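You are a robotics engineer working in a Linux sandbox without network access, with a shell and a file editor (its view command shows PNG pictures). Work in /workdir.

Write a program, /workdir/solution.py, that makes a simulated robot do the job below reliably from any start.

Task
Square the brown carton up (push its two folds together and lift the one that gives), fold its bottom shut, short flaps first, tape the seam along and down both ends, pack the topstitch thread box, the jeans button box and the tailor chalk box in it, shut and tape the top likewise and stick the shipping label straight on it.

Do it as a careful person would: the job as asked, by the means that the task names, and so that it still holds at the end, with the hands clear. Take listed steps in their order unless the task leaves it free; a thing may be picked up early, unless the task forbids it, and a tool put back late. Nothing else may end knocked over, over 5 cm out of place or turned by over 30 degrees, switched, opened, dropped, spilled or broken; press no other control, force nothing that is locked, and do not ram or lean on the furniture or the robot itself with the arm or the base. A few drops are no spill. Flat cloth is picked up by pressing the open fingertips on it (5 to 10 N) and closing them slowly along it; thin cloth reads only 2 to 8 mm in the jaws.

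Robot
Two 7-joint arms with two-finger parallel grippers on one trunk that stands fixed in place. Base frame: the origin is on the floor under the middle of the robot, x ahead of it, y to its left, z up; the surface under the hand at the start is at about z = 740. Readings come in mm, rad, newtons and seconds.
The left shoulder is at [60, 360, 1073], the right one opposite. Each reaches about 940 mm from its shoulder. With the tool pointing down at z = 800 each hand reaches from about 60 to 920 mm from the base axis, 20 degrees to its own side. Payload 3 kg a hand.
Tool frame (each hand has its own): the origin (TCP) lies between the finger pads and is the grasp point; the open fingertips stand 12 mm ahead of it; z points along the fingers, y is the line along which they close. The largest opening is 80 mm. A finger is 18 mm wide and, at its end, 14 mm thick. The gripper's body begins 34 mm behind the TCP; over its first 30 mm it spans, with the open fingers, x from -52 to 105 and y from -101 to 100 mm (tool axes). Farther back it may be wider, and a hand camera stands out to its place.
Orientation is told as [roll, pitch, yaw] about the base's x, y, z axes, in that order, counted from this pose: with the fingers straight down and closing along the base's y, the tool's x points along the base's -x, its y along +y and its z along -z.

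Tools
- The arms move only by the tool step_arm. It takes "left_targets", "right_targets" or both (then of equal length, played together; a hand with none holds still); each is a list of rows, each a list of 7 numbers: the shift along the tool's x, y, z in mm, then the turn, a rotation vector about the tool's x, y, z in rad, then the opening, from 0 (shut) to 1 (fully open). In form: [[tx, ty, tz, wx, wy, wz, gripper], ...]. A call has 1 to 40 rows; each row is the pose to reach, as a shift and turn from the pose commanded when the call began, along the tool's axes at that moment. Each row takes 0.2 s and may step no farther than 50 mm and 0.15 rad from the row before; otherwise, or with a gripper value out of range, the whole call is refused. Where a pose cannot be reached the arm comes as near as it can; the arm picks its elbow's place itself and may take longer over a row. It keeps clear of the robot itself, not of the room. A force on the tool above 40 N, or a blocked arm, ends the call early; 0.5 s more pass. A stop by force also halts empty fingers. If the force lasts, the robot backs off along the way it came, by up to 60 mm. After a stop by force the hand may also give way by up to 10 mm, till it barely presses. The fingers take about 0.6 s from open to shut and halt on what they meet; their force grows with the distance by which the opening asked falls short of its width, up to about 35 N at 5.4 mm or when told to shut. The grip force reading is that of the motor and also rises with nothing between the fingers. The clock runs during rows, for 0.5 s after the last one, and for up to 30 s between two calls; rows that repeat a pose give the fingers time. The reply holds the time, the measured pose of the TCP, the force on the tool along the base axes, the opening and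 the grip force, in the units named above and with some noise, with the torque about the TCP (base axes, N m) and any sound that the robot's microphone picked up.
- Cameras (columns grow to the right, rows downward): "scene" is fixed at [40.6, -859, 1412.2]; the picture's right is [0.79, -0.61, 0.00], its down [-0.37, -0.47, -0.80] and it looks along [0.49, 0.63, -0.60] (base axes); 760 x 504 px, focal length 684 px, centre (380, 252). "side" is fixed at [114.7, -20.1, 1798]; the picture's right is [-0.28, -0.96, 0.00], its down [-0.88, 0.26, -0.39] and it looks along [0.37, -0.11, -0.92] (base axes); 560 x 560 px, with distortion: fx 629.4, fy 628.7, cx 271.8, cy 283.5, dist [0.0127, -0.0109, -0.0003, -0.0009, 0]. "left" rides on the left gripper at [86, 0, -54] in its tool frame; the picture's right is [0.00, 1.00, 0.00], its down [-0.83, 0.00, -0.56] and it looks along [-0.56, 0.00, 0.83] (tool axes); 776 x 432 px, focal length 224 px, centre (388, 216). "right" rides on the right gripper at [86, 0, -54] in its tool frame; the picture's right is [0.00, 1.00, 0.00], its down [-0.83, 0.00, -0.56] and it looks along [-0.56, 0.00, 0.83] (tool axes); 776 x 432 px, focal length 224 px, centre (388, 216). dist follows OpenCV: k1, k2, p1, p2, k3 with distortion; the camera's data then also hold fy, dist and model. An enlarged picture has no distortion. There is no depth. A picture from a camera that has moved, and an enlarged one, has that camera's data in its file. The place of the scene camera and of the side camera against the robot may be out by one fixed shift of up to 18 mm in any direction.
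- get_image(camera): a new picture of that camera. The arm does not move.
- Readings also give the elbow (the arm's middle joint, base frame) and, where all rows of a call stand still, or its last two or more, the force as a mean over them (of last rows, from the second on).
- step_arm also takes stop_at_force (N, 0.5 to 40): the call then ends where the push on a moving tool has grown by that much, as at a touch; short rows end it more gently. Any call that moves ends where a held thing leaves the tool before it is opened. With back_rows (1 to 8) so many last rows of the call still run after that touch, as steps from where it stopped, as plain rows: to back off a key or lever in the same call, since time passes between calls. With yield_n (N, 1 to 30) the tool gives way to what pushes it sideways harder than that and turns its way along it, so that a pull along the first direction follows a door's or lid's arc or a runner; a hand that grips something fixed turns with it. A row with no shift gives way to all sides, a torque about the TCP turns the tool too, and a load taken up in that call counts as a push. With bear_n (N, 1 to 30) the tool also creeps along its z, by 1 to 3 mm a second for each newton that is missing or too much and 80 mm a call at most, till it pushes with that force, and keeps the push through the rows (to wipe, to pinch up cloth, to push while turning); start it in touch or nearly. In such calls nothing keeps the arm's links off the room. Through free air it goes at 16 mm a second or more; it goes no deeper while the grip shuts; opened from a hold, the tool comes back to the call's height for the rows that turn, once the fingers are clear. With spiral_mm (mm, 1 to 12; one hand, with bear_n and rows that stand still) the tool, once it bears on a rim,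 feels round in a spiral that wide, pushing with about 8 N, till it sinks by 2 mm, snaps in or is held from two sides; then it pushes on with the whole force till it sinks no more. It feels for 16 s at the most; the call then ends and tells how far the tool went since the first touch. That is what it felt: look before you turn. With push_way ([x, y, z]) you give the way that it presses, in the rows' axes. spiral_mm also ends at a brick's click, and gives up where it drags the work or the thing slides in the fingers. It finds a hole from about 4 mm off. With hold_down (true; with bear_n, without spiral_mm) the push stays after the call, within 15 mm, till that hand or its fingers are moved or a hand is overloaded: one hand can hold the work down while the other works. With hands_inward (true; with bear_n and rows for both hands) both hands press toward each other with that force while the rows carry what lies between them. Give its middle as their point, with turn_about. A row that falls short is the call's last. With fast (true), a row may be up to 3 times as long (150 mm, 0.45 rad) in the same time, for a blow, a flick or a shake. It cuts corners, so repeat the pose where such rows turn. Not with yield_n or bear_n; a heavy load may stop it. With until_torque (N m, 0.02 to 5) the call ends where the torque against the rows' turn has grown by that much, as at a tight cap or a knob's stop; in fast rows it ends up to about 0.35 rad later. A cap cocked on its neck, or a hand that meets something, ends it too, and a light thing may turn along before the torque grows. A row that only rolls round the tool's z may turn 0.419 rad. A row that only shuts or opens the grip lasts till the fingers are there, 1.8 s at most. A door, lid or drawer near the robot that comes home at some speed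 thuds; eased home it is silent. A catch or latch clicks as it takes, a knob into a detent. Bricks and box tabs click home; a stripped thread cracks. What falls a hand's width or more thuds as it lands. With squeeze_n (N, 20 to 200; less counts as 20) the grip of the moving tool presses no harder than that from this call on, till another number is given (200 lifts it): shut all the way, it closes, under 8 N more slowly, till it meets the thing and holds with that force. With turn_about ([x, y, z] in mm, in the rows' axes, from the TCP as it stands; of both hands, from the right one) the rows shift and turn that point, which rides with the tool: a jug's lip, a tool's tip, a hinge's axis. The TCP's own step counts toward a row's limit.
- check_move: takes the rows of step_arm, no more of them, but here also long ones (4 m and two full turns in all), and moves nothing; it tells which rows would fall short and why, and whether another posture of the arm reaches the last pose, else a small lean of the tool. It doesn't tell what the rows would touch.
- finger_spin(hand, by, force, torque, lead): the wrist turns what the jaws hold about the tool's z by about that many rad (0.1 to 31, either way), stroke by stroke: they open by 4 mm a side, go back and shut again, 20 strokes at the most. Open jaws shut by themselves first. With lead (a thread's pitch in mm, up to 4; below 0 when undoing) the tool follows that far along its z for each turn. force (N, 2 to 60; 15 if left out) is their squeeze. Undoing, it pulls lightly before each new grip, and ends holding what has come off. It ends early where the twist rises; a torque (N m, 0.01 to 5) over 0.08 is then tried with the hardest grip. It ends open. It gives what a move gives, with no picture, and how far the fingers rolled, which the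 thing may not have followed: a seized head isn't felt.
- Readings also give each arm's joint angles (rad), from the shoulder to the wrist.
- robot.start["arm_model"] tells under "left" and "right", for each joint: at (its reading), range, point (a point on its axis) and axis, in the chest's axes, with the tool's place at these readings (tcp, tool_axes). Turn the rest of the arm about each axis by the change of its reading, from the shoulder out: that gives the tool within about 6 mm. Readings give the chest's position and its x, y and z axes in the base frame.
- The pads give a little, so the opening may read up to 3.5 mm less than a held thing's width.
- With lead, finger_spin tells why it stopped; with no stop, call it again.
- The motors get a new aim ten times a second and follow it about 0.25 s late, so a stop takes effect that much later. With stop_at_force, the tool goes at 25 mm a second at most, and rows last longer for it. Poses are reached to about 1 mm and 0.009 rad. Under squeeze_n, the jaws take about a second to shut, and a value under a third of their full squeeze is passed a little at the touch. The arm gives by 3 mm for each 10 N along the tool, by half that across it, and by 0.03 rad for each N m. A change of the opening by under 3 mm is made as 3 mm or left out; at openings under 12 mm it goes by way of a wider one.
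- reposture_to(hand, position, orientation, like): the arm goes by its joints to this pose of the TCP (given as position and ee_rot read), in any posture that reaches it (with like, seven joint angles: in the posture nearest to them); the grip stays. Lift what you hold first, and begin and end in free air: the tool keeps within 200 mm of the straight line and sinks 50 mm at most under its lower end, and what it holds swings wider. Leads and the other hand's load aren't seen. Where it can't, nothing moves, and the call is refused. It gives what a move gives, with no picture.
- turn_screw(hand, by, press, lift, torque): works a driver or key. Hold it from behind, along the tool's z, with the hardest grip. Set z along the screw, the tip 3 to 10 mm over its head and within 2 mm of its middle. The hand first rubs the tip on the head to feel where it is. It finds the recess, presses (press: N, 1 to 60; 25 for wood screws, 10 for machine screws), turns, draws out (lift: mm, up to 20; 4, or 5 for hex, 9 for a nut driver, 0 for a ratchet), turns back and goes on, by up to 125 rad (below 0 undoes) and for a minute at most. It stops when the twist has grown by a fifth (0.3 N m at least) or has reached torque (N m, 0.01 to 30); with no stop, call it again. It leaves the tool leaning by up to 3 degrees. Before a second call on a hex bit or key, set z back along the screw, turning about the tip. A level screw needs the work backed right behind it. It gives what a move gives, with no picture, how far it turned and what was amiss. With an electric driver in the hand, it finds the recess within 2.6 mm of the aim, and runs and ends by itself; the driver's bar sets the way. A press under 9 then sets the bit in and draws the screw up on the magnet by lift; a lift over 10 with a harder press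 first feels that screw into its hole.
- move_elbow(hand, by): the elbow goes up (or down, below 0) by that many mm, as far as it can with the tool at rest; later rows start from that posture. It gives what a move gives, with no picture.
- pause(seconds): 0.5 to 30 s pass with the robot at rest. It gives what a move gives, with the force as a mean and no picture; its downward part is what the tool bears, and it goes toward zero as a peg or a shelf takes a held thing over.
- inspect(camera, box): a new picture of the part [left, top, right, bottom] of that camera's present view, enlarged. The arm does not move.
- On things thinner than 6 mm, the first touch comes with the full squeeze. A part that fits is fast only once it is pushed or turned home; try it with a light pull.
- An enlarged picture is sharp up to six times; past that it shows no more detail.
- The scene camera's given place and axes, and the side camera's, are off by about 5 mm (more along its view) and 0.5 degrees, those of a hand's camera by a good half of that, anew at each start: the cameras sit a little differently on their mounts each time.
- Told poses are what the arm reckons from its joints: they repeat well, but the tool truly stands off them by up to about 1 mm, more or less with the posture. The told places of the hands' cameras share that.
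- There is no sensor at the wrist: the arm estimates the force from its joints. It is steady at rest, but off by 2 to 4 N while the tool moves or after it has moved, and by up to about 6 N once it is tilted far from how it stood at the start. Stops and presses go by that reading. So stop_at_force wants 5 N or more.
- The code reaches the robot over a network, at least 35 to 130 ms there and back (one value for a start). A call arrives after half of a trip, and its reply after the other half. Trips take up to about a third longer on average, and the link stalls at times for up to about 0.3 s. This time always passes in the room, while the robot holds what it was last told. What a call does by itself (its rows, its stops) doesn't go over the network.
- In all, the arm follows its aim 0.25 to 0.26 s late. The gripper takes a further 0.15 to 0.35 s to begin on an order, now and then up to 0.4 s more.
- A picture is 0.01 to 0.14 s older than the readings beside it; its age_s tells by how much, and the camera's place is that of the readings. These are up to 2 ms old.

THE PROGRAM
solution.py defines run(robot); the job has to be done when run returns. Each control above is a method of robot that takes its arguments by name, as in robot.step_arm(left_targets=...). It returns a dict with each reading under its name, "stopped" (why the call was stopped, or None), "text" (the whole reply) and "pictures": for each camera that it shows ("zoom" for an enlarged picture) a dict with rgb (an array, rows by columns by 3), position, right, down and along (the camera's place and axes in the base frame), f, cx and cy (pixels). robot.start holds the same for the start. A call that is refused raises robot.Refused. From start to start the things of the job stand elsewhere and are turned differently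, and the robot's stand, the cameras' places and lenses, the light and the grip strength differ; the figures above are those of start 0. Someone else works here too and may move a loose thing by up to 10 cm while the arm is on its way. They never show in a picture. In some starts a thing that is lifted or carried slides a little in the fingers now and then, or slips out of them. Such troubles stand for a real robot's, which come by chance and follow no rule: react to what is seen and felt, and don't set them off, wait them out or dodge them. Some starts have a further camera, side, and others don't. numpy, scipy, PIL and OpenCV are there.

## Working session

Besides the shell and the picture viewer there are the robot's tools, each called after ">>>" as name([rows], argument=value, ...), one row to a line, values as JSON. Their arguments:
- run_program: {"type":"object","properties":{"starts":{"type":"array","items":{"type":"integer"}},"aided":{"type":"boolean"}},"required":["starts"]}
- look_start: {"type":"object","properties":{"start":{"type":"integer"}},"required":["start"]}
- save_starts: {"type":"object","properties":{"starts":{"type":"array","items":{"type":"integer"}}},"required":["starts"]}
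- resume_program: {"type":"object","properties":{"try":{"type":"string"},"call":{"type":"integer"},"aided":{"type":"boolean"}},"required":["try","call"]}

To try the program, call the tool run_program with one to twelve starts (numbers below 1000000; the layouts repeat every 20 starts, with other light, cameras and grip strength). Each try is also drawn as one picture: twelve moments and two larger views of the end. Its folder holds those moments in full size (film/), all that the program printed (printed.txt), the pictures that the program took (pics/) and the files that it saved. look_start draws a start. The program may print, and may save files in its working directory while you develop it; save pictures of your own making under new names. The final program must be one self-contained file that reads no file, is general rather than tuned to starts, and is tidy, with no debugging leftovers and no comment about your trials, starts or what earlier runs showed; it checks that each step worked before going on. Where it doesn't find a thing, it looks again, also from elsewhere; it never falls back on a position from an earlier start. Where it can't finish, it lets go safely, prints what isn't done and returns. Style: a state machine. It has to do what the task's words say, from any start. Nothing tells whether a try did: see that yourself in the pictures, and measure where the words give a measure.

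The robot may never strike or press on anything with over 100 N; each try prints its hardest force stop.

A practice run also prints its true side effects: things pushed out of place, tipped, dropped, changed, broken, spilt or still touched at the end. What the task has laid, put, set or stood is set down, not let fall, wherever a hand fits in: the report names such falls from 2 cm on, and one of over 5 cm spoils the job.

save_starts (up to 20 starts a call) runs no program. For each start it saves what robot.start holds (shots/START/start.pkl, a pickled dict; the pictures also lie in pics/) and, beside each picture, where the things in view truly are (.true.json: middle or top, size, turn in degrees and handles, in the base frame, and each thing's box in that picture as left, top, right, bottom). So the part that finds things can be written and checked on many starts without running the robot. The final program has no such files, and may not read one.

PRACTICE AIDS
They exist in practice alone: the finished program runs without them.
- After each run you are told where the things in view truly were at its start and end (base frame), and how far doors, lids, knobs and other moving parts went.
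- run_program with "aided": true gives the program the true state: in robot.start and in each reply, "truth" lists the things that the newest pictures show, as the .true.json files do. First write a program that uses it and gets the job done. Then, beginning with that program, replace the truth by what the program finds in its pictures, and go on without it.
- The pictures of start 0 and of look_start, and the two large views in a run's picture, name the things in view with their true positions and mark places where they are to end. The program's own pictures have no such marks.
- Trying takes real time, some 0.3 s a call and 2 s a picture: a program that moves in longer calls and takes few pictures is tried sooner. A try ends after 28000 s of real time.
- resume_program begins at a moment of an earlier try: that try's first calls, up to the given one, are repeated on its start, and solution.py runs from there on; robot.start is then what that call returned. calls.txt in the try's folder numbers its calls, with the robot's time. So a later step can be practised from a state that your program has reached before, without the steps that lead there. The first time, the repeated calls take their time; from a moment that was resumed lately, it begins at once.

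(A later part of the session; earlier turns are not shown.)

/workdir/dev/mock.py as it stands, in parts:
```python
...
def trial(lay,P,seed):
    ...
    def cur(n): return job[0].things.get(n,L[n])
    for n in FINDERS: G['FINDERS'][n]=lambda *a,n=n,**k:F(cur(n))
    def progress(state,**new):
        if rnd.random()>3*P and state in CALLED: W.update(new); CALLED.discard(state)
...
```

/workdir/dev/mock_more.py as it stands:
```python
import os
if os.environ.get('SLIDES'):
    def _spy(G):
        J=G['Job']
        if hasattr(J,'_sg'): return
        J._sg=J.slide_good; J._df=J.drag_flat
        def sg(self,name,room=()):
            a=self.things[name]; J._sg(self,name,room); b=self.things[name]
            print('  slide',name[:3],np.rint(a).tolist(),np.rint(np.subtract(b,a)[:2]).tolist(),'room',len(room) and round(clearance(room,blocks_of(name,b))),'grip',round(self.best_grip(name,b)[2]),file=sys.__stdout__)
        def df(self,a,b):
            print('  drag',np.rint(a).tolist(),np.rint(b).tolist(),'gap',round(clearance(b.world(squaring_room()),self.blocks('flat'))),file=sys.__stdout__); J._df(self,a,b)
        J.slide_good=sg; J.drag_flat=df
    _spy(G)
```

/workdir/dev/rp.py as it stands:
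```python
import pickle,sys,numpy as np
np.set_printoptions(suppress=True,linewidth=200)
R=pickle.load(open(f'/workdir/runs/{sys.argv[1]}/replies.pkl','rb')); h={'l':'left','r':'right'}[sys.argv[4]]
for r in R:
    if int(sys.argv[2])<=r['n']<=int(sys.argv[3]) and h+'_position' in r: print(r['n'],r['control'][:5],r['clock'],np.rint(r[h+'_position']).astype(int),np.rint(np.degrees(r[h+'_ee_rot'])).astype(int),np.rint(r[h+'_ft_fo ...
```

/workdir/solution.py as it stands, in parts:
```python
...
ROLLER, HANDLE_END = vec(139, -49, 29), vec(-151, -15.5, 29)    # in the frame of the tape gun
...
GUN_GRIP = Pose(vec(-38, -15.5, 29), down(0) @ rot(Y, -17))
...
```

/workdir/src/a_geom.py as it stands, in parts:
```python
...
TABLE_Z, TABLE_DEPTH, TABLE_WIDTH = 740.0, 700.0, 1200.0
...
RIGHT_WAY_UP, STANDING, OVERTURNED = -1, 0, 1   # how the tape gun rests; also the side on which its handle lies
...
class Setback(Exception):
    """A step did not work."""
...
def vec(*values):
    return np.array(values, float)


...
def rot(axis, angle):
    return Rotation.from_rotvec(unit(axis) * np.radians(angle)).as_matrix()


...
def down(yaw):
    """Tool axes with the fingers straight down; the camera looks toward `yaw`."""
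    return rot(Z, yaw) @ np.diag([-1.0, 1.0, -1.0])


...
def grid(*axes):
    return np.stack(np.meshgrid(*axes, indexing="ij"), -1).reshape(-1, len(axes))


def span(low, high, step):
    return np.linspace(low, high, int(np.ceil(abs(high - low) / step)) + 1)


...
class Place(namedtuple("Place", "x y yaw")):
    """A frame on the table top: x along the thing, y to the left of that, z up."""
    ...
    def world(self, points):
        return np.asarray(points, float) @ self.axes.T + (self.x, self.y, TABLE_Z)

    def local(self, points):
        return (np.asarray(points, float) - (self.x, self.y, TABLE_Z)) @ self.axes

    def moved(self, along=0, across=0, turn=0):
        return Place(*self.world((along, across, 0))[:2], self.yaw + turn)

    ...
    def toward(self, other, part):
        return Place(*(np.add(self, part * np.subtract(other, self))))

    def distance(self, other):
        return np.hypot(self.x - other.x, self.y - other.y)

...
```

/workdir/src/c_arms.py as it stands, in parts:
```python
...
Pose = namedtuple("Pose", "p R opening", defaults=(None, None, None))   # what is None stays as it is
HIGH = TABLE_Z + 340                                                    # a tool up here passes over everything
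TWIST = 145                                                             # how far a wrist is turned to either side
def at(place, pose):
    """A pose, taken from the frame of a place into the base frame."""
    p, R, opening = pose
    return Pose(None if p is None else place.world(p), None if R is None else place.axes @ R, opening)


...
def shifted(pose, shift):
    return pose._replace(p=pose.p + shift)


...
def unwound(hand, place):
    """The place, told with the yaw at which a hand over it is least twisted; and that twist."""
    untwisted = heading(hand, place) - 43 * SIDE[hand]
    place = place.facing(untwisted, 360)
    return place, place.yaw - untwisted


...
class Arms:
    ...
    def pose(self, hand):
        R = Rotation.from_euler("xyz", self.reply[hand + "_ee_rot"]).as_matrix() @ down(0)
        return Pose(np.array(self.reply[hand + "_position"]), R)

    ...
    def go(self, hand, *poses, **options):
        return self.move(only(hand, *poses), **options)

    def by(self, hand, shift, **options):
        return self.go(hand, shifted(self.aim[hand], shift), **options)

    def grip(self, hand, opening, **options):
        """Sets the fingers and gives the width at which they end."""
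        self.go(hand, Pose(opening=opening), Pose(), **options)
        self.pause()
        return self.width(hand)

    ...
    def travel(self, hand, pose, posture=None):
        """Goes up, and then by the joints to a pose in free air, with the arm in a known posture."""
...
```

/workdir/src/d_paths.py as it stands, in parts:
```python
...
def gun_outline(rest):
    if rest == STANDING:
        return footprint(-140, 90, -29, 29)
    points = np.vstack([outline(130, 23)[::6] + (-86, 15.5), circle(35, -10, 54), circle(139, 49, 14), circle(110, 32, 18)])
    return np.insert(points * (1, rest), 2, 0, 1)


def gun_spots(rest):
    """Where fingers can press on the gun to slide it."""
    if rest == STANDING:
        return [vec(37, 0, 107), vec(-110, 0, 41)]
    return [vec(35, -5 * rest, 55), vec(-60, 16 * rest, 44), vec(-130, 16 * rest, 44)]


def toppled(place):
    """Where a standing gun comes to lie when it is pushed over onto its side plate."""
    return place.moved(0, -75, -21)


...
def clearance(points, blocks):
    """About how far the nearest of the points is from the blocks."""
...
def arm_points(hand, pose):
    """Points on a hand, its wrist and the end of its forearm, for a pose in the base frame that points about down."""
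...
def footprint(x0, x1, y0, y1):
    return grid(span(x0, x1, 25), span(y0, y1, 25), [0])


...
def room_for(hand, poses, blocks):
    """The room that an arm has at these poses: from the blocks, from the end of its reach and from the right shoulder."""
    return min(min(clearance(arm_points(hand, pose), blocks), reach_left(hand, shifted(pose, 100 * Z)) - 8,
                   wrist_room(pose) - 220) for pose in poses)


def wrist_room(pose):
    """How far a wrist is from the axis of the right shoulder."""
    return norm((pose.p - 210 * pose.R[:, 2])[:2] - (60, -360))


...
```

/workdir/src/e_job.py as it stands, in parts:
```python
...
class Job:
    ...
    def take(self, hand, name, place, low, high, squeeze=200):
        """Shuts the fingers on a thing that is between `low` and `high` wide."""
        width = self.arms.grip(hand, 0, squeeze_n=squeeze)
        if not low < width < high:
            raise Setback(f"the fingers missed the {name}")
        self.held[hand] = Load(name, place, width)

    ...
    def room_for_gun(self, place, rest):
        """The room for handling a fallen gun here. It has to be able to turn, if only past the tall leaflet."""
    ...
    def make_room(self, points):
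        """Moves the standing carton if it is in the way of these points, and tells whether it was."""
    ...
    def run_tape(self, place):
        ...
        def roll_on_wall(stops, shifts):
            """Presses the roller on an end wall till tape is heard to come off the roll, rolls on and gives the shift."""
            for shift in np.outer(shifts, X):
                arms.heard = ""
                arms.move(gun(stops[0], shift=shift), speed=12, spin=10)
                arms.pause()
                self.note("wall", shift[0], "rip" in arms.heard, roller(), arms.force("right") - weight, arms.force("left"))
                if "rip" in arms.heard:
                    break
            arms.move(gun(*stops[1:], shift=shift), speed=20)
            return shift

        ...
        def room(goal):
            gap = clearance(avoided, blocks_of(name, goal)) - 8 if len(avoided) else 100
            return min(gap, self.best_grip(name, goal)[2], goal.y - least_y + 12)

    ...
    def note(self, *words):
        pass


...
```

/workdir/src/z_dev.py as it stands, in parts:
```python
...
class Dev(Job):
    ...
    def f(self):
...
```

```bash
cd /workdir; dev/sub <<'E'
@@ e_job
<<<<
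        self.feel_down(hand, shifted(press, 5 * Z))
====
        self.feel_down(hand, shifted(press, 5 * Z), 40)
>>>>
<<<<
    def feel_down(self, hand, pose):
....
        return self.arms.go(hand, pose, stop_at_force=9)
====
    def feel_down(self, hand, pose, leeway=0):
        """Goes over a pose and slowly down to it, since things may have been knocked about. It may end `leeway` short."""
        self.arms.travel(hand, pose._replace(p=vec(*pose.p[:2], HIGH - 40)))
        if self.arms.go(hand, pose, stop_at_force=9) and self.arms.aim[hand].p[2] > pose.p[2] + leeway:
            raise Setback("the fingers came down on something")
>>>>
<<<<
            met = self.feel_down("right", grip._replace(opening=44))
....
            raise Setback("the fingers came down on something")
====
            self.feel_down("right", grip._replace(opening=44), 4)
        else:
            self.arms.go("right", shifted(grip, 50 * Z)._replace(opening=44), speed=150)
            if self.arms.go("right", grip, stop_at_force=10):
                raise Setback("the fingers came down on something")
>>>>
<<<<
        if self.feel_down("right", poses[0]):
            raise Setback("the fingers came down on something")
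====
        self.feel_down("right", poses[0], 6)
>>>>
<<<<
    def feel_down(self, hand, pose, leeway=0):
====
    def feel_down(self, hand, pose, leeway):
>>>>
E
python3 - <<'E'
s=open('/workdir/dev/mock.py').read()
s=s.replace("    def progress(state","    G['FINDERS']['gun']=lambda *a:(lambda f:f and f._replace(extras=rnd.choice([-1,-1,0,1]) if 'gun' in job[0].astray else -1))(F(cur('gun')))\n    def progress(state",1)
open('/workdir/dev/mock.py','w').write(s)
E
dev/build; time python3 dev/mock.py 7,0,0 11,0.02,1 3,0.03,2; cat /tmp/t55.txt | cut -c1-150; tail -3 runs/085_start{62,67,70,72}/printed.txt | cut -c1-150; grep -n "DROP" runs/085_start{62,67,70,72,73,63,64}/printed.txt | cut -c1-140
```

```text
7 0.0 0 ok [] ['[458]END t=0 calls=466 fails=[]']
11 0.02 1 ok [] ["ce_flat', 'tape', 'pack', 'pack', 'pack', 'label', 'label']"]
3 0.03 2 ok [] ["ps', 'tape', 'tape', 'pack', 'tape', 'label', 'return_gun']"]
runs/085_start62/printed.txt:10:DROP a -> [755.0, -410.0, 767.0] -82.0 tilt 175 True w 0.0
runs/085_start62/printed.txt:23:DROP a -> [446.0, -485.0, 789.0] -33.0 tilt 90 True w 0.0
runs/085_start67/printed.txt:8:DROP a -> [623.0, -487.0, 767.0] -112.0 tilt 176 True w 0.0
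runs/085_start70/printed.txt:9:DROP b -> [713.0, -481.0, 767.0] -128.0 tilt 176 True w 0.0
runs/085_start70/printed.txt:21:DROP b -> [634.0, -411.0, 789.0] -152.0 tilt 90 True w 0.0
runs/085_start72/printed.txt:9:DROP b -> [671.0, -377.0, 789.0] -121.0 tilt 90 True w 0.0
runs/085_start73/printed.txt:8:DROP d -> [716.0, -77.0, 769.0] -139.0 tilt 0 True w 0.0
runs/085_start73/printed.txt:24:DROP a -> [555.0, -336.0, 769.0] -142.0 tilt 0 True w 0.0
runs/085_start73/printed.txt:35:DROP a -> [615.0, -492.0, 767.0] -107.0 tilt 176 True w 0.0
runs/085_start63/printed.txt:8:DROP d -> [662.0, -185.0, 1093.0] 26.0 tilt 91 False w 0.0
runs/085_start63/printed.txt:24:DROP b -> [656.0, -289.0, 769.0] -167.0 tilt 0 True w 0.0
runs/085_start63/printed.txt:35:DROP c -> [717.0, -290.0, 769.0] -94.0 tilt 0 True w 0.0
runs/085_start64/printed.txt:8:DROP d -> [851.0, -164.0, 794.0] -83.0 tilt 119 True w 0.0
real	0m40.071s
user	0m26.584s
sys	0m0.256s
tail: option used in invalid context -- 3
```

```bash
cd /workdir; for s in 62:23 70:21 72:9 64:8 73:35 63:35; do d=${s%:*}; n=${s#*:}; echo "== $d"; sed -n "$((n+1)),$((n+3))p" runs/085_start$d/printed.txt | cut -c1-130; done; grep -n "DROP" runs/085_start67/printed.txt; sed -n 8,26p runs/085_start67/printed.txt | cut -c1-140; cat /tmp/t55.txt
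```

```text
== 62
tape: test drop
[238]tape: the gun is nowhere to be seen
[267]tape: the gun is nowhere to be seen
== 70
tape: test drop
[227]tape: the gun is nowhere to be seen
[257]tape: the gun is nowhere to be seen
== 72
tape: test drop
[139]tape: the gun is nowhere to be seen
[168]tape: the gun is nowhere to be seen
== 64
tape: test drop
[143]tape: the gun does not stay where it was seen
[174]tape: the gun does not stay where it was seen
== 73
tape: test drop
[362]   gun [617,-489,-106] raising 1 2
   slide gun [617,-489,-106] [637,-509,-106] 11 83
== 63
tape: test drop
[331]tape: the standing carton cannot be made out
[362]tape: the standing carton cannot be made out
8:DROP a -> [623.0, -487.0, 767.0] -112.0 tilt 176 True w 0.0
DROP a -> [623.0, -487.0, 767.0] -112.0 tilt 176 True w 0.0
tape: test drop
[135]   gun [624,-486,-112] raising 1 -41
   slide gun [624,-486,-112] [584,-586,-112] 10 52
   gun [589,-582,-112] raising 1 13
   [165] ['stopped in row 30 (right hand): the held thing left the tool']
       [422, 290, 1121, 0, 1, -1] [556, -656, 1051, 1, 0, -2]
tape: what the hand held slipped out
[168]   gun [579,-709,173] slewing 1 100
   gun [572,-715,116] raising 1 44
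   [200] ['stopped in row 16 (right hand): the held thing left the tool']
       [422, 289, 1121, 0, -1, -1] [531, -683, 1053, -2, -2, -2]
tape: what the hand held slipped out
[203]tape: the gun is nowhere to be seen
[233]tape: the gun is nowhere to be seen
[262]tape: the gun is nowhere to be seen
[291]tape: the gun is nowhere to be seen
[320]tape: the gun is nowhere to be seen
[349]tape: the gun is nowhere to be seen
```

```bash
cd /workdir; dev/build stop=turn_over maxfail=3 resume=085_start62:238:gun,085_start70:227:gun,085_start72:139:gun,085_start67:203:gun,085_start64:143:gun,085_start63:331:gun; grep -c . solution.py; cat /tmp/t55.txt
```

```text
SYNTAX 2154 invalid syntax STATES=['flare', 'label', 'long_flaps', 'pack', 'park_gun', 'place_flat', 'press_label', 'raising', 'return_gun', 'short_flaps', 'slewing', 'square_up
1882
```

>>> resume_program(try="085_start72", call=139, aided=true)

```text
start 72: the program crashed; ended at 321 s after 0 calls; force stops 0; side effects: none; picture: runs/086_start72/film.png
truly, at the start (base frame, mm): brown carton middle [450.0, -178.0, 742.0], turned -75.0 degrees; topstitch thread box middle [414.0, 174.0, 757.0], turned 166.0 degrees; brown carton inside top [407.0, -189.0, 818.0], turned -75.0 degrees; jeans button box middle [483.0, 68.0, 755.0], turned 170.0 degrees; tailor chalk box middle [375.0, 71.0, 752.0], turned -152.0 degrees; shipping label middle [603.0, 91.0, 815.0], turned -94.0 degrees; brown carton back wall middle [489.0, -322.0, 751.0], turned to 178.0 degrees (shut 90.0, open 0.0); brown carton back top flap middle [574.0, -300.0, 751.0], turned to 0.0 degrees (shut 90.0, open 0.0); brown carton right wall middle [498.0, -357.0, 744.0], turned to 2.0 degrees (shut 90.0, open 0.0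); brown carton right top flap middle [580.0, -335.0, 744.0], turned to -0.0 degrees (shut 90.0, open 0.0); brown carton back bottom flap middle [403.0, -345.0, 751.0], turned to 0.0 degrees (shut 90.0, open 0.0); brown carton front top flap middle [536.0, -155.0, 742.0], turned to 0.0 degrees (shut 90.0, open 0.0); brown carton left wall middle [441.0, -144.0, 748.0], turned to 2.0 degrees (shut 90.0, open 0.0); brown carton left top flap middle [523.0, -122.0, 748.0], turned to 0.0 degrees (shut 90.0, open 0.0); label feeder middle [629.0, 89.0, 777.0], turned -94.0 degrees; brown carton right bottom flap middle [415.0, -378.0, 744.0], turned to -0.0 degrees (shut 90.0, open 0.0)
truly, at the end (base frame, mm): brown carton middle [482.0, -207.0, 866.0], turned -162.0 degrees; topstitch thread box middle [414.0, 174.0, 757.0], turned 166.0 degrees; jeans button box middle [483.0, 68.0, 755.0], turned 170.0 degrees; tailor chalk box middle [375.0, 71.0, 752.0], turned -152.0 degrees; shipping label middle [603.0, 91.0, 815.0], turned -94.0 degrees; brown carton back bottom flap middle [515.0, -326.0, 941.0], turned to 51.7 degrees (shut 90.0, open 0.0); brown carton front bottom flap middle [491.0, -235.0, 941.0], turned to 51.3 degrees (shut 90.0, open 0.0); brown carton back wall middle [524.0, -354.0, 866.0], turned to 92.6 degrees (shut 90.0, open 0.0); brown carton left bottom flap middle [573.0, -256.0, 908.0], turned to 97.3 degrees (shut 90.0, open 0.0); brown carton right bottom flap middle [433.0, -305.0, 908.0], turned to 97.7 degrees (shut 90.0, open 0.0); brown carton left wall middle [609.0, -246.0, 866.0], turned to 87.4 degrees (shut 90.0, open 0.0); brown carton right wall middle [397.0, -316.0, 866.0], turned to 87.4 degrees (shut 90.0, open 0.0);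 red tape gun middle [671.0, -377.0, 789.0], turned -121.0 degrees; brown carton back top flap middle [524.0, -354.0, 778.0], turned to 0.5 degrees (shut 90.0, open 0.0); brown carton left top flap middle [609.0, -246.0, 782.0], turned to 0.0 degrees (shut 90.0, open 0.0); brown carton front top flap middle [482.0, -207.0, 778.0], turned to 0.3 degrees (shut 90.0, open 0.0)
truly, parts that move: brown carton back wall turns from 90 (shut) to 0 (open) degrees: 178 at the start, 45 to 178 on the way, 92.6 at the end; brown carton back top flap turns from 90 (shut) to 0 (open) degrees: 0 at the start, 0 to 0.5 on the way, 0.5 at the end; brown carton right wall turns from 90 (shut) to 0 (open) degrees: 2 at the start, 2 to 135 on the way, 87.4 at the end; brown carton right top flap turns from 90 (shut) to 0 (open) degrees: -0 at the start, -0 to -0 on the way, -0 at the end; brown carton back bottom flap turns from 90 (shut) to 0 (open) degrees: 0 at the start, -2 to 90.5 on the way, 51.7 at the end; brown carton front top flap turns from 90 (shut) to 0 (open) degrees: 0 at the start, 0 to 0.5 on the way, 0.3 at the end; brown carton left wall turns from 90 (shut) to 0 (open) degrees: 2 at the start, 2 to 135 on the way, 87.4 at the end; brown carton left top flap turns from 90 (shut) to 0 (open) degrees: 0 at the start, 0 to 0 on the way, 0 at the end
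Traceback (most recent call last):
  File "solution.py", line 2154
    STATES=['flare', 'label', 'long_flaps', 'pack', 'park_gun', 'place_flat', 'press_label', 'raising', 'return_gun', 'short_flaps', 'slewing', 'square_up', 'stand_up', 'survey', 'taking', 'tape', 'toppling', 'turn_over']; STOP=['turn_over']; VERBOSE=0; MAXFAIL=3; RESUME=[(533.8,238,('tape',{'table':Place(297.0,-880.0,0.0),'gun_home':Place(519.625133733135,-621.2468393818464,10.017333290145018),'gun_park':Place(507.0,-775.0,5.0),'squaring_place':Place(478.9152108658236,-239.33670321319264,-89.72664070751557),'work_place':Place(500.0,-280.0,18.0),'things':{'leaflet':Place(769.0,-298.0,0.0),'gun':Place(519.2,-620.9,4.883424678042218),'label':Place(646.6703473730893,29.38222954295472,-0.07641544079888558),'topstitch thread box':Place(381.747323590277,159.23786791002664,168.71864502345602),'tailor chalk box':Place(554.9871411080856,107.20247531025478,170.28757415796008),'jeans button box':Place(390.94325224415394,-15.060755862148147,175.86093661488223)},'held':{},'astray':set(['gun']),'stance
                                                                                                                                                                                                                                                                                                                                                                                                                                                                                                                                                                                                                                                                                                                                                                                                                                                                                                                                                                                                                                           ^
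SyntaxError: invalid syntax
```

```bash
cd /workdir; sed -i "s/,'survey':<function/,'(?:survey|run_tape)':<function/" dev/build; dev/build stop=turn_over maxfail=3 resume=085_start62:238:gun,085_start70:227:gun,085_start72:139:gun,085_start67:203:gun,085_start64:143:gun,085_start63:331:gun; cat /tmp/t55.txt; pgrep -f t55 | wc -l
```

```text
126 found 81
start62 162 r False 175 1 0.51 [-1.4, 18.1, 0.9] []
start62 261 l True 90 None None None []
start62 264 r True 90 0 0.78 [-9.4, 7.1, -0.5] []
start62 438 r True 90 0 0.74 [-12.5, 9.1, -0.5] []
start64 158 l False 119 1 0.44 [-9.2, -19.0, 12.4] []
start64 161 r True 119 0 0.45 [19.5, 11.0, 7.4] []
start64 164 r True 119 0 0.44 [34.6, 0.5, 14.5] []
start64 167 r True 119 0 0.45 [21.6, 6.2, 8.8] []
start64 185 l False 119 1 0.43 [-9.5, -16.5, 12.5] []
start64 226 l False 119 1 0.41 [-14.7, -3.4, 8.6] []
start64 274 r True 123 1 0.43 [-12.1, 1.7, 6.7] []
start64 292 r True 125 None None None []
start64 302 l False 125 1 0.51 [-12.7, -0.6, 5.0] []
start64 387 l False 174 1 0.54 [9.1, -4.1, 3.4] []
start70 232 r False 90 0 0.55 [12.0, 7.9, 0.1] []
start70 254 r True 90 0 0.8 [9.9, 4.1, 0.2] []
start63 201 l False 91 1 0.59 [203.2, 34.1, -173.9] []
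start63 205 r False 91 1 0.67 [206.6, 35.5, -174.8] []
0
```

>>> resume_program(try="085_start72", call=139, aided=true)

```text
start 72: the program ran to its end; ended at 1078 s after 291 calls; force stops 1, the hardest at 40 N; side effects: none; picture: runs/087_start72/film.png
truly, at the start (base frame, mm): brown carton middle [450.0, -178.0, 742.0], turned -75.0 degrees; topstitch thread box middle [414.0, 174.0, 757.0], turned 166.0 degrees; brown carton inside top [407.0, -189.0, 818.0], turned -75.0 degrees; jeans button box middle [483.0, 68.0, 755.0], turned 170.0 degrees; tailor chalk box middle [375.0, 71.0, 752.0], turned -152.0 degrees; shipping label middle [603.0, 91.0, 815.0], turned -94.0 degrees; brown carton back wall middle [489.0, -322.0, 751.0], turned to 178.0 degrees (shut 90.0, open 0.0); brown carton back top flap middle [574.0, -300.0, 751.0], turned to 0.0 degrees (shut 90.0, open 0.0); brown carton right wall middle [498.0, -357.0, 744.0], turned to 2.0 degrees (shut 90.0, open 0.0); brown carton right top flap middle [580.0, -335.0, 744.0], turned to -0.0 degrees (shut 90.0, open 0.0); brown carton back bottom flap middle [403.0, -345.0, 751.0], turned to 0.0 degrees (shut 90.0, open 0.0); brown carton front top flap middle [536.0, -155.0, 742.0], turned to 0.0 degrees (shut 90.0, open 0.0); brown carton left wall middle [441.0, -144.0, 748.0], turned to 2.0 degrees (shut 90.0, open 0.0); brown carton left top flap middle [523.0, -122.0, 748.0], turned to 0.0 degrees (shut 90.0, open 0.0); label feeder middle [629.0, 89.0, 777.0], turned -94.0 degrees; brown carton right bottom flap middle [415.0, -378.0, 744.0], turned to -0.0 degrees (shut 90.0, open 0.0)
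truly, at the end (base frame, mm): brown carton middle [476.0, -206.0, 866.0], turned -164.0 degrees; topstitch thread box middle [414.0, 174.0, 757.0], turned 166.0 degrees; brown carton inside top [497.0, -280.0, 911.0], turned -164.0 degrees; jeans button box middle [483.0, 68.0, 755.0], turned 170.0 degrees; tailor chalk box middle [375.0, 71.0, 752.0], turned -152.0 degrees; shipping label middle [603.0, 91.0, 815.0], turned -94.0 degrees; brown carton left bottom flap middle [572.0, -260.0, 908.0], turned to 97.1 degrees (shut 90.0, open 0.0); brown carton back bottom flap middle [514.0, -315.0, 917.0], turned to 90.4 degrees (shut 90.0, open 0.0); brown carton left wall middle [608.0, -248.0, 866.0], turned to 92.4 degrees (shut 90.0, open 0.0); brown carton front bottom flap middle [486.0, -243.0, 917.0], turned to 90.5 degrees (shut 90.0, open 0.0); brown carton back wall middle [524.0, -352.0, 866.0], turned to 87.6 degrees (shut 90.0, open 0.0); brown carton right bottom flap middle [428.0, -298.0, 908.0], turned to 97.5 degrees (shut 90.0, open 0.0); brown carton left top flap middle [608.0, -248.0, 782.0], turned to 0.0 degrees (shut 90.0, open 0.0); brown carton back top flap middle [524.0, -351.0, 778.0], turned to 1.5 degrees (shut 90.0, open 0.0); brown carton right wall middle [393.0, -310.0, 866.0], turned to 92.4 degrees (shut 90.0, open 0.0); carton leaflet middle [854.0, -123.0, 873.0], turned -88.0 degrees
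truly, parts that move: brown carton back wall turns from 90 (shut) to 0 (open) degrees: 178 at the start, 87.6 to 178 on the way, 87.6 at the end; brown carton back top flap turns from 90 (shut) to 0 (open) degrees: 0 at the start, 0 to 2 on the way, 1.5 at the end; brown carton right wall turns from 90 (shut) to 0 (open) degrees: 2 at the start, 2 to 92.4 on the way, 92.4 at the end; brown carton right top flap turns from 90 (shut) to 0 (open) degrees: -0 at the start, -0 to -0 on the way, -0 at the end; brown carton back bottom flap turns from 90 (shut) to 0 (open) degrees: 0 at the start, 0 to 90.5 on the way, 90.4 at the end; brown carton front top flap turns from 90 (shut) to 0 (open) degrees: 0 at the start, -0.3 to 0.6 on the way, 0.1 at the end; brown carton left wall turns from 90 (shut) to 0 (open) degrees: 2 at the start, 2 to 92.4 on the way, 92.4 at the end; brown carton left top flap turns from 90 (shut) to 0 (open) degrees: 0 at the start, 0 to 0 on the way, 0 at the end
[141]   close gun [676.7, -369.3, -120.4] 0 err [5.7, 7.7, 0.6]
   gun [677,-369,-120] toppling 0 -44
   slide gun [677,-369,-120] [637,-469,-120] 10 8 [-112,3,53]
   gun [631,-477,-121] toppling 0 21
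   gun [583,-444,-122] toppling 0 -12
   slide gun [583,-444,-122] [603,-464,-122] 11 29 [34,2,119]
   gun [596,-462,-119] toppling 0 8
   gun [545,-433,-122] toppling 0 -32
   slide gun [545,-433,-122] [545,-493,-122] 11 7 [34,2,119]
   [245] ['stopped in row 3 (right hand): the force on the tool passed its limit at 40 N (the readings are from after the']
       [422, 290, 1120, 0, 1, 0] [527, -473, 861, 0, 1, 2]
tape: the arm was stopped
[251]   gun [542,-431,-123] toppling 0 14
   gun [494,-399,-126] toppling 0 -27
   slide gun [494,-399,-126] [534,-439,-126] 11 15 [34,2,119]
   gun [525,-433,-122] toppling 0 7
   gun [477,-402,-127] toppling 0 -29
   slide gun [477,-402,-127] [537,-482,-127] 10 15 [34,2,119]
   gun [622,-478,-90] raising 1 -25
   slide gun [622,-478,-90] [662,-518,-90] 11 73 [35,-5,67]
   gun [666,-512,-91] raising 1 11
   gun [483,-624,-34] taking -1 86
[358][370] <r> <rr> <r> <rrrrrr> <r> <r> <r> <s>[418]   tape 100 [100,100]
[430] turn_overstopped
END t=1078 calls=430 fails=['tape']
```

>>> resume_program(try="085_start62", call=238, aided=true)

```text
start 62: the program ran to its end; ended at 869 s after 147 calls; force stops 0; side effects: none; picture: runs/088_start62/film.png
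truly, at the start (base frame, mm): brown carton middle [460.0, -181.0, 742.0], turned -90.0 degrees; topstitch thread box middle [519.0, -17.0, 757.0], turned 168.0 degrees; brown carton inside top [416.0, -181.0, 818.0], turned -90.0 degrees; jeans button box middle [390.0, -15.0, 755.0], turned -4.0 degrees; tailor chalk box middle [554.0, 108.0, 752.0], turned -10.0 degrees; shipping label middle [645.0, 30.0, 815.0], turned -90.0 degrees; brown carton back top flap middle [548.0, -332.0, 751.0], turned to 0.0 degrees (shut 90.0, open 0.0); brown carton right top flap middle [543.0, -367.0, 744.0], turned to -0.0 degrees (shut 90.0, open 0.0); brown carton back wall middle [459.0, -331.0, 751.0], turned to 178.0 degrees (shut 90.0, open 0.0); brown carton right wall middle [459.0, -366.0, 744.0], turned to 2.0 degrees (shut 90.0, open 0.0); label feeder middle [671.0, 30.0, 777.0], turned -90.0 degrees; brown carton front top flap middle [549.0, -182.0, 742.0], turned to 0.0 degrees (shut 90.0, open 0.0); brown carton back bottom flap middle [370.0, -330.0, 751.0], turned to 0.0 degrees (shut 90.0, open 0.0); brown carton right bottom flap middle [374.0, -366.0, 744.0], turned to -0.0 degrees (shut 90.0, open 0.0); brown carton left top flap middle [545.0, -147.0, 748.0], turned to 0.0 degrees (shut 90.0, open 0.0); carton leaflet middle [864.0, -300.0, 873.0], turned -90.0 degrees
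truly, at the end (base frame, mm): brown carton middle [491.0, -203.0, 866.0], turned -160.0 degrees; topstitch thread box middle [380.0, 160.0, 757.0], turned 169.0 degrees; brown carton inside top [516.0, -276.0, 911.0], turned -160.0 degrees; jeans button box middle [390.0, -15.0, 755.0], turned -4.0 degrees; tailor chalk box middle [554.0, 108.0, 752.0], turned -10.0 degrees; shipping label middle [645.0, 30.0, 815.0], turned -90.0 degrees; brown carton left bottom flap middle [584.0, -251.0, 909.0], turned to 96.1 degrees (shut 90.0, open 0.0); brown carton back bottom flap middle [526.0, -313.0, 917.0], turned to 90.5 degrees (shut 90.0, open 0.0); brown carton left wall middle [620.0, -239.0, 866.0], turned to 88.4 degrees (shut 90.0, open 0.0); brown carton front bottom flap middle [503.0, -239.0, 917.0], turned to 90.5 degrees (shut 90.0, open 0.0); brown carton back wall middle [538.0, -349.0, 866.0], turned to 91.6 degrees (shut 90.0, open 0.0); brown carton right bottom flap middle [445.0, -302.0, 909.0], turned to 97.1 degrees (shut 90.0, open 0.0); brown carton left top flap middle [620.0, -239.0, 782.0], turned to 0.0 degrees (shut 90.0, open 0.0); carton leaflet middle [888.0, -294.0, 873.0], turned -86.0 degrees; brown carton back top flap middle [538.0, -349.0, 778.0], turned to 1.2 degrees (shut 90.0, open 0.0); brown carton right wall middle [409.0, -314.0, 866.0], turned to 88.4 degrees (shut 90.0, open 0.0)
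truly, parts that move: brown carton back top flap turns from 90 (shut) to 0 (open) degrees: 0 at the start, 0 to 2.6 on the way, 1.2 at the end; brown carton right top flap turns from 90 (shut) to 0 (open) degrees: -0 at the start, -0 to -0 on the way, -0 at the end; brown carton back wall turns from 90 (shut) to 0 (open) degrees: 178 at the start, 45 to 178 on the way, 91.6 at the end; brown carton right wall turns from 90 (shut) to 0 (open) degrees: 2 at the start, 2 to 135 on the way, 88.4 at the end; brown carton front top flap turns from 90 (shut) to 0 (open) degrees: 0 at the start, -0.4 to 1.4 on the way, 1.1 at the end; brown carton back bottom flap turns from 90 (shut) to 0 (open) degrees: 0 at the start, -2 to 90.6 on the way, 90.5 at the end; brown carton right bottom flap turns from 90 (shut) to 0 (open) degrees: -0 at the start, -0 to 164.8 on the way, 97.1 at the end; brown carton left top flap turns from 90 (shut) to 0 (open) degrees: 0 at the start, 0 to 0 on the way, 0 at the end
[240]   gun [513,-438,-4] raising 1 -32
   slide gun [513,-438,-4] [433,-478,-4] 10 13 [35,-5,67]
   gun [429,-475,-4] raising 1 10
   [271] ['right hand out of reach, approached as far as the arm can: row 8 (row 8: joint 4 at its end (1 is at the shoul']
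       [422, 290, 1121, 2, 2, 0] [323, -450, 846, -1, 2, -3]
tape: a pose was out of reach
   [276] ['right hand out of reach, approached as far as the arm can: row 1 (row 1: joint 4 at its end (1 is at the shoul']
       [422, 290, 1121, 2, 1, -1] [325, -451, 847, 0, -1, -1]
letting go: a pose was out of reach
   [277] ['right hand out of reach, approached as far as the arm can: row 1 (row 1: joint 4 at its end (1 is at the shoul']
       [422, 290, 1121, 2, 2, -1] [326, -451, 852, 1, 0, -1]
letting go: a pose was out of reach
[277]   [278] ['right hand out of reach, approached as far as the arm can: row 1 (row 1: joint 4 at its end (1 is at the shoul']
       [422, 290, 1121, 2, 2, -1] [326, -452, 856, 2, 0, 0]
tape: a pose was out of reach
   [283] ['right hand out of reach, approached as far as the arm can: row 1 (row 1: joint 4 at its end (1 is at the shoul']
       [422, 290, 1121, 2, 1, -1] [328, -452, 861, 0, 1, 0]
letting go: a pose was out of reach
[284]   gun [436,-500,-2] raising 1 27
   gun [482,-629,-35] taking -1 32
[331] <r> <rr> <r> <rrrrrr> <r> <r> <r> <s>[373]   tape 100 [100,100]
[385] turn_overstopped
END t=869 calls=385 fails=['tape', 'tape']
```

```bash
cd /workdir; python3 dev/rp.py 087_start72 241 246 r 2>&1 | cut -c1-170; sed -n 1,200p runs/087_start72/calls.txt | grep -E "^(24[2-6]) " | cut -c1-200
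```

```text
241 step_ 572.6 [ 422 -550 1120] [0 2 0] [-1  2  0] 24.1 
242 repos 574.2 [ 528 -463 1040] [ 0 15 28] [ 0  0 -1] 24.1 
243 step_ 581.9 [ 528 -463  864] [ 0 15 28] [ 0  0 -1] 24.1 
244 step_ 584.3 [ 528 -463  860] [ 0 15 28] [-1  1 10] 23.8 
245 step_ 585.5 [ 527 -473  861] [ 0 15 29] [0 1 2] 24.1 
```

```bash
cd /workdir; dev/sub <<'E'
@@ d_paths
<<<<
        R = down(0) if abs(twist) < TWIST - 20 else down(180) @ rot(Y, 25)
        return "toppling", [at(place, Pose(vec(20, y, 92) - 12 * R[:, 2], R, 0)) for y in (58, -20)]
====
        R = down(0) if abs(twist) < TWIST - 35 else down(180) @ rot(Y, 25)
        return "toppling", [at(place, Pose(rot(X, a) @ vec(20, 24, 88) - 26 * Y, rot(X, a) @ R)) for a in (0, 15, 30, 45)]
>>>>
<<<<
    """Where fingers can press on the gun to slide it."""
    if rest == STANDING:
        return [vec(37, 0, 107), vec(-110, 0, 41)]
====
    """Where fingers can press on the lying gun to slide it."""
>>>>
<<<<
    """Where a standing gun comes to lie when it is pushed over onto its side plate."""
====
    """Where a standing gun comes to lie when it is rolled over onto its side plate."""
>>>>
<<<<
                   wrist_room(pose) - 220) for pose in poses)
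====
                   wrist_room(pose) - 255) for pose in poses)
>>>>
@@ e_job
<<<<
    def slide(self, hand, name, spots, body, room, force, tall_parts=()):
....
        self.make_room(np.vstack([arm_points(hand, pose) for pose in (press, end)]))
====
    def free_place(self, name, body, room):
        """A place nearby to which the body of a thing can be slid, and for which `room` tells enough."""
        place, blocks = self.things[name], self.blocks(name)

        def merit(goal):
            route = np.vstack([place.toward(goal, part).world(body) for part in span(0.25, 1, 0.125)])
            x, y, _ = self.table.local(goal.world(body.mean(0)))
            gaps = (clearance(route, blocks) + 5, room(goal), x - 60, y - 60, TABLE_WIDTH - 60 - y, 12)
            return min(gaps) - 0.02 * goal.distance(place)

        return max((Place(place.x + x, place.y + y, place.yaw) for x, y in grid(*[span(-180, 180, 20)] * 2)), key=merit)

    def slide(self, hand, name, spots, goal, force):
        """Presses on a thing at the one of its spots that has room, and slides it."""
        place, blocks = self.things[name], self.blocks(name)
        tools = [down(turn) @ rot(Y, lean) for lean in (0, -15, 15) for turn in range(0, 360, 30)
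                 if abs(unwound(hand, place.moved(turn=turn))[1]) < TWIST - 20]
        options = [[at(there, Pose(spot - 12 * R[:, 2], R, 24)) for there in (place, goal)] for spot in spots for R in tools]
        press, end = max(options, key=lambda poses: min(room_for(hand, poses, blocks), 15))
        self.note("slide", name, np.array(place), np.array(goal), room_for(hand, (press, end), blocks), place.local(press.p))
        self.make_room(np.vstack([arm_points(hand, pose) for pose in (press, end)]))
>>>>
<<<<
    def grip_gun(self, place, grip, squeeze):
====
    def free_place_for_gun(self, rest):
        return self.free_place("gun", gun_outline(rest), lambda goal: self.room_for_gun(goal, rest))

    def grip_gun(self, place, grip, squeeze):
>>>>
<<<<
            if "gun" in self.astray and attempt < 5 and self.room_for_gun(place, rest) < 5:
....
                self.topple_gun(place, poses)
====
            if need == "toppling":
                self.topple_gun(place, poses)
            elif "gun" in self.astray and attempt < 5 and self.room_for_gun(place, rest) < 5:
                self.slide("right", "gun", gun_spots(rest), self.free_place_for_gun(rest), 10)
>>>>
<<<<
    def topple_gun(self, place, poses):
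....
        self.things["gun"] = toppled(place)
====
    def topple_gun(self, place, poses):
        """Takes the standing gun by its roll to where there is room, and tips it over onto its side plate."""
        goal = self.free_place_for_gun(STANDING)
        rolling = [shifted(pose, vec(goal.x - place.x, goal.y - place.y, 2)) for pose in poses]
        self.note("slide", "standing", np.array(goal), self.room_for_gun(goal, STANDING))
        self.make_room(arm_points("right", poses[0]))
        self.feel_down("right", poses[0]._replace(opening=80), 4)
        self.take("right", "gun", place, 44, 62, 20)
        try:
            self.arms.go("right", shifted(poses[0], 2 * Z), *rolling, speed=50, spin=20)
        finally:
            del self.held["right"]
        self.arms.grip("right", 80)
        self.arms.by("right", -70 * rolling[-1].R[:, 2], speed=40)
        self.things["gun"] = toppled(goal)
>>>>
<<<<
        self.slide("left", name, [height * Z], footprint(-length / 2, length / 2, -width / 2, width / 2), room, 7)
====
        body = footprint(-length / 2, length / 2, -width / 2, width / 2)
        self.slide("left", name, [height * Z], self.free_place(name, body, room), 7)
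>>>>
E
python3 - <<'E'
exec(open('/workdir/src/a_geom.py').read())
print(rot(X,45)@vec(20,24,88)-26*Y, rot(X,45)@(-Z))
E
dev/build; python3 dev/mock.py 7,0,0 11,0.02,1 3,0.03,2
dev/build stop=turn_over maxfail=3 resume=085_start62:238:gun,085_start70:227:gun,085_start72:139:gun,085_start67:203:gun,085_start64:143:gun,085_start63:331:gun
```

```text
[ 20.         -71.254834    79.19595949] [ 0.          0.70710678 -0.70710678]
7 0.0 0 ok [] ['[458]END t=0 calls=466 fails=[]']
11 0.02 1 ok [] ["ce_flat', 'tape', 'pack', 'pack', 'pack', 'label', 'label']"]
3 0.03 2 ok [] ["ps', 'tape', 'tape', 'pack', 'tape', 'label', 'return_gun']"]
```

>>> resume_program(try="085_start72", call=139, aided=true)

```text
start 72: the program ran to its end; ended at 733 s after 160 calls; force stops 0; side effects: none; picture: runs/089_start72/film.png
truly, at the start (base frame, mm): brown carton middle [450.0, -178.0, 742.0], turned -75.0 degrees; topstitch thread box middle [414.0, 174.0, 757.0], turned 166.0 degrees; brown carton inside top [407.0, -189.0, 818.0], turned -75.0 degrees; jeans button box middle [483.0, 68.0, 755.0], turned 170.0 degrees; tailor chalk box middle [375.0, 71.0, 752.0], turned -152.0 degrees; shipping label middle [603.0, 91.0, 815.0], turned -94.0 degrees; brown carton back wall middle [489.0, -322.0, 751.0], turned to 178.0 degrees (shut 90.0, open 0.0); brown carton back top flap middle [574.0, -300.0, 751.0], turned to 0.0 degrees (shut 90.0, open 0.0); brown carton right wall middle [498.0, -357.0, 744.0], turned to 2.0 degrees (shut 90.0, open 0.0); brown carton right top flap middle [580.0, -335.0, 744.0], turned to -0.0 degrees (shut 90.0, open 0.0); brown carton back bottom flap middle [403.0, -345.0, 751.0], turned to 0.0 degrees (shut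 90.0, open 0.0); brown carton front top flap middle [536.0, -155.0, 742.0], turned to 0.0 degrees (shut 90.0, open 0.0); brown carton left wall middle [441.0, -144.0, 748.0], turned to 2.0 degrees (shut 90.0, open 0.0); brown carton left top flap middle [523.0, -122.0, 748.0], turned to 0.0 degrees (shut 90.0, open 0.0); label feeder middle [629.0, 89.0, 777.0], turned -94.0 degrees; brown carton right bottom flap middle [415.0, -378.0, 744.0], turned to -0.0 degrees (shut 90.0, open 0.0)
truly, at the end (base frame, mm): brown carton middle [476.0, -207.0, 866.0], turned -164.0 degrees; topstitch thread box middle [414.0, 174.0, 757.0], turned 166.0 degrees; brown carton inside top [497.0, -281.0, 911.0], turned -164.0 degrees; jeans button box middle [483.0, 68.0, 755.0], turned 170.0 degrees; tailor chalk box middle [375.0, 71.0, 752.0], turned -152.0 degrees; shipping label middle [603.0, 91.0, 815.0], turned -94.0 degrees; brown carton left bottom flap middle [572.0, -261.0, 908.0], turned to 97.2 degrees (shut 90.0, open 0.0); brown carton back bottom flap middle [515.0, -316.0, 917.0], turned to 90.4 degrees (shut 90.0, open 0.0); brown carton left wall middle [608.0, -248.0, 866.0], turned to 92.4 degrees (shut 90.0, open 0.0); brown carton front bottom flap middle [486.0, -244.0, 917.0], turned to 90.5 degrees (shut 90.0, open 0.0); brown carton back wall middle [525.0, -353.0, 866.0], turned to 87.6 degrees (shut 90.0, open 0.0); brown carton right bottom flap middle [429.0, -299.0, 908.0], turned to 97.5 degrees (shut 90.0, open 0.0); brown carton left top flap middle [608.0, -248.0, 782.0], turned to 0.0 degrees (shut 90.0, open 0.0); brown carton back top flap middle [525.0, -352.0, 778.0], turned to 1.1 degrees (shut 90.0, open 0.0); brown carton right wall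 middle [393.0, -312.0, 866.0], turned to 92.4 degrees (shut 90.0, open 0.0); carton leaflet middle [854.0, -123.0, 873.0], turned -88.0 degrees
truly, parts that move: brown carton back wall turns from 90 (shut) to 0 (open) degrees: 178 at the start, 87.6 to 178 on the way, 87.6 at the end; brown carton back top flap turns from 90 (shut) to 0 (open) degrees: 0 at the start, -1.2 to 1.5 on the way, 1.1 at the end; brown carton right wall turns from 90 (shut) to 0 (open) degrees: 2 at the start, 2 to 92.4 on the way, 92.4 at the end; brown carton right top flap turns from 90 (shut) to 0 (open) degrees: -0 at the start, -0 to -0 on the way, -0 at the end; brown carton back bottom flap turns from 90 (shut) to 0 (open) degrees: 0 at the start, 0 to 90.4 on the way, 90.4 at the end; brown carton front top flap turns from 90 (shut) to 0 (open) degrees: 0 at the start, -0.4 to 1.8 on the way, 0.3 at the end; brown carton left wall turns from 90 (shut) to 0 (open) degrees: 2 at the start, 2 to 92.4 on the way, 92.4 at the end; brown carton left top flap turns from 90 (shut) to 0 (open) degrees: 0 at the start, 0 to 0 on the way, 0 at the end
[141]   close gun [677.6, -366.7, -120.4] 0 err [6.6, 10.3, 0.6]
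   gun [678,-367,-120] toppling 0 -78
   slide standing [498,-547,-120] -8
   [176] ['the right wrist leant on something, up to 7 N']
   [177] ['the right wrist leant on something, up to 6 N']
   [178] ['the right wrist leant on something, up to 6 N']
   gun [431,-507,-139] slewing -1 -25
   slide gun [431,-507,-139] [471,-607,-139] 15 [35,5,67]
   gun [471,-605,-139] slewing -1 13
   gun [472,-605,-83] taking -1 2
   slide gun [472,-605,-83] [472,-645,-83] 100 [35,5,67]
   gun [474,-645,-83] taking -1 24
[229][241] <r> <rr> <r> <rrrrrr> <r> <r> <r> <s>[287]   tape 100 [100,100]
[299] turn_overstopped
END t=733 calls=299 fails=[]
```

>>> resume_program(try="085_start70", call=227, aided=true)

```text
start 70: the program ran to its end; ended at 861 s after 147 calls; force stops 0; side effects: none; picture: runs/090_start70/film.png
truly, at the start (base frame, mm): brown carton middle [500.0, -113.0, 742.0], turned -85.0 degrees; topstitch thread box middle [535.0, 148.0, 757.0], turned 100.0 degrees; brown carton inside top [456.0, -117.0, 818.0], turned -85.0 degrees; jeans button box middle [437.0, 77.0, 755.0], turned 135.0 degrees; tailor chalk box middle [547.0, 289.0, 752.0], turned 53.0 degrees; shipping label middle [644.0, 224.0, 815.0], turned -88.0 degrees; label feeder middle [670.0, 225.0, 777.0], turned -88.0 degrees; brown carton back top flap middle [601.0, -255.0, 751.0], turned to 0.0 degrees (shut 90.0, open 0.0); brown carton back wall middle [513.0, -262.0, 751.0], turned to 178.0 degrees (shut 90.0, open 0.0); brown carton right top flap middle [600.0, -290.0, 744.0], turned to -0.0 degrees (shut 90.0, open 0.0); brown carton right wall middle [516.0, -298.0, 744.0], turned to 2.0 degrees (shut 90.0, open 0.0); brown carton back bottom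 flap middle [424.0, -270.0, 751.0], turned to 0.0 degrees (shut 90.0, open 0.0); brown carton right bottom flap middle [431.0, -304.0, 744.0], turned to -0.0 degrees (shut 90.0, open 0.0); brown carton front top flap middle [589.0, -106.0, 742.0], turned to 0.0 degrees (shut 90.0, open 0.0); brown carton left top flap middle [582.0, -71.0, 748.0], turned to 0.0 degrees (shut 90.0, open 0.0); brown carton left wall middle [498.0, -78.0, 748.0], turned to 2.0 degrees (shut 90.0, open 0.0)
truly, at the end (base frame, mm): brown carton middle [479.0, -200.0, 866.0], turned -167.0 degrees; topstitch thread box middle [535.0, 148.0, 757.0], turned 100.0 degrees; brown carton inside top [497.0, -275.0, 911.0], turned -167.0 degrees; jeans button box middle [437.0, 77.0, 755.0], turned 135.0 degrees; tailor chalk box middle [547.0, 289.0, 752.0], turned 53.0 degrees; shipping label middle [644.0, 224.0, 815.0], turned -88.0 degrees; brown carton left bottom flap middle [572.0, -258.0, 910.0], turned to 95.5 degrees (shut 90.0, open 0.0); brown carton back bottom flap middle [512.0, -311.0, 917.0], turned to 90.4 degrees (shut 90.0, open 0.0); brown carton left wall middle [608.0, -248.0, 866.0], turned to 92.4 degrees (shut 90.0, open 0.0); brown carton front bottom flap middle [488.0, -237.0, 917.0], turned to 90.4 degrees (shut 90.0, open 0.0); brown carton back wall middle [521.0, -348.0, 866.0], turned to 87.6 degrees (shut 90.0, open 0.0); brown carton right bottom flap middle [427.0, -290.0, 909.0], turned to 96.1 degrees (shut 90.0, open 0.0); brown carton left top flap middle [608.0, -248.0, 782.0], turned to 0.0 degrees (shut 90.0, open 0.0); brown carton back top flap middle [521.0, -347.0, 778.0], turned to 1.4 degrees (shut 90.0, open 0.0); brown carton right wall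 middle [391.0, -300.0, 866.0], turned to 92.4 degrees (shut 90.0, open 0.0); carton leaflet middle [860.0, -106.0, 873.0], turned -80.0 degrees
truly, parts that move: brown carton back top flap turns from 90 (shut) to 0 (open) degrees: 0 at the start, 0 to 1.7 on the way, 1.4 at the end; brown carton back wall turns from 90 (shut) to 0 (open) degrees: 178 at the start, 45 to 178 on the way, 87.6 at the end; brown carton right top flap turns from 90 (shut) to 0 (open) degrees: -0 at the start, -0 to -0 on the way, -0 at the end; brown carton right wall turns from 90 (shut) to 0 (open) degrees: 2 at the start, 2 to 135 on the way, 92.4 at the end; brown carton back bottom flap turns from 90 (shut) to 0 (open) degrees: 0 at the start, -2 to 90.5 on the way, 90.4 at the end; brown carton right bottom flap turns from 90 (shut) to 0 (open) degrees: -0 at the start, -0 to 163.1 on the way, 96.1 at the end; brown carton front top flap turns from 90 (shut) to 0 (open) degrees: 0 at the start, -0.3 to 1 on the way, 0.2 at the end; brown carton left top flap turns from 90 (shut) to 0 (open) degrees: 0 at the start, 0 to 0 on the way, 0 at the end
[229]   gun [633,-414,208] toppling 0 -73
   slide standing [793,-434,-152] -5
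   gun [763,-363,187] taking -1 -51
   slide gun [763,-363,-173] [683,-423,-173] 29 [35,5,67]
   gun [684,-423,187] slewing -1 15
   gun [682,-422,131] taking -1 10
[307][319] <r> <rr> <r> <rrrrrr> <r> <r> <r> <s>[362]   tape 100 [100,100]
[374] turn_overstopped
END t=861 calls=374 fails=[]
```

```bash
cd /workdir; dev/sub <<'E'
@@ e_job
<<<<
    def free_place(self, name, body, room):
        """A place nearby to which the body of a thing can be slid, and for which `room` tells enough."""
====
    def free_place(self, name, body, room, reach):
        """A place within this reach to which the body of a thing can be slid, and for which `room` tells enough."""
>>>>
<<<<
        return max((Place(place.x + x, place.y + y, place.yaw) for x, y in grid(*[span(-180, 180, 20)] * 2)), key=merit)
====
        shifts = np.linspace(-reach, reach, 19)
        return max((Place(place.x + x, place.y + y, place.yaw) for x, y in grid(shifts, shifts)), key=merit)
>>>>
<<<<
lambda goal: self.room_for_gun(goal, rest))
====
lambda goal: self.room_for_gun(goal, rest), 315)
>>>>
<<<<
self.free_place(name, body, room), 7)
====
self.free_place(name, body, room, 180), 7)
>>>>
<<<<
        def roller():
            p, R, _ = arms.pose("right")
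            return place.local(p + R @ GUN_GRIP.R.T @ (ROLLER - GUN_GRIP.p))

====
>>>>
@@ z_dev
<<<<
    def flaps(self):
====
    def roller(self, place):
        p, R, _ = self.arms.pose("right")
        return place.local(p + R @ GUN_GRIP.R.T @ (ROLLER - GUN_GRIP.p))
    def flaps(self):
>>>>
E
sed -i 's/roller(), /self.roller(place), /' src/e_job.py; grep -n "roller(" src/e_job.py | cut -c1-120
dev/build; python3 dev/mock.py 7,0,0 11,0.02,1 3,0.03,2; dev/build final; python3 -m pyflakes solution.py 2>&1 | head; wc -l solution.py; grep -c note solution.py; cp solution.py final_091.py
```

```text
688:                self.note("wall", shift[0], "rip" in arms.heard, self.roller(place), arms.force("right") - weight, a
708:        self.note("top", self.roller(place), arms.force("right") - weight, ease[2], arms.width("right"))
712:        self.note("near", self.roller(place), arms.force("right") - weight)
717:        self.note("down", self.roller(place), arms.force("right") - weight, arms.force("left"), arms.width("right"))
7 0.0 0 ok [] ['[458]END t=0 calls=466 fails=[]']
11 0.02 1 ok [] ["ce_flat', 'tape', 'pack', 'pack', 'pack', 'label', 'label']"]
3 0.03 2 ok [] ["ps', 'tape', 'tape', 'pack', 'tape', 'label', 'return_gun']"]
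python3.13: No module named pyflakes
2139 solution.py
0
```

```bash
cd /workdir; dev/build maxfail=6; tail -c 300 solution.py | head -3
```

```text
mport__("sys").stdout)
    print("END t=%.0f calls=%d fails=%s" % (job.arms.reply["clock"], NCALL[0], FAILS))
    open("notes.txt", "w").write("\n".join(NOTES) + "\n"); pickle.dump(LOG, open("views.pkl", "wb")); pickle.dump(SNAP, open("snap.pkl", "wb")); pickle.dump(REPL, open("replies.pkl", "wb"))
```

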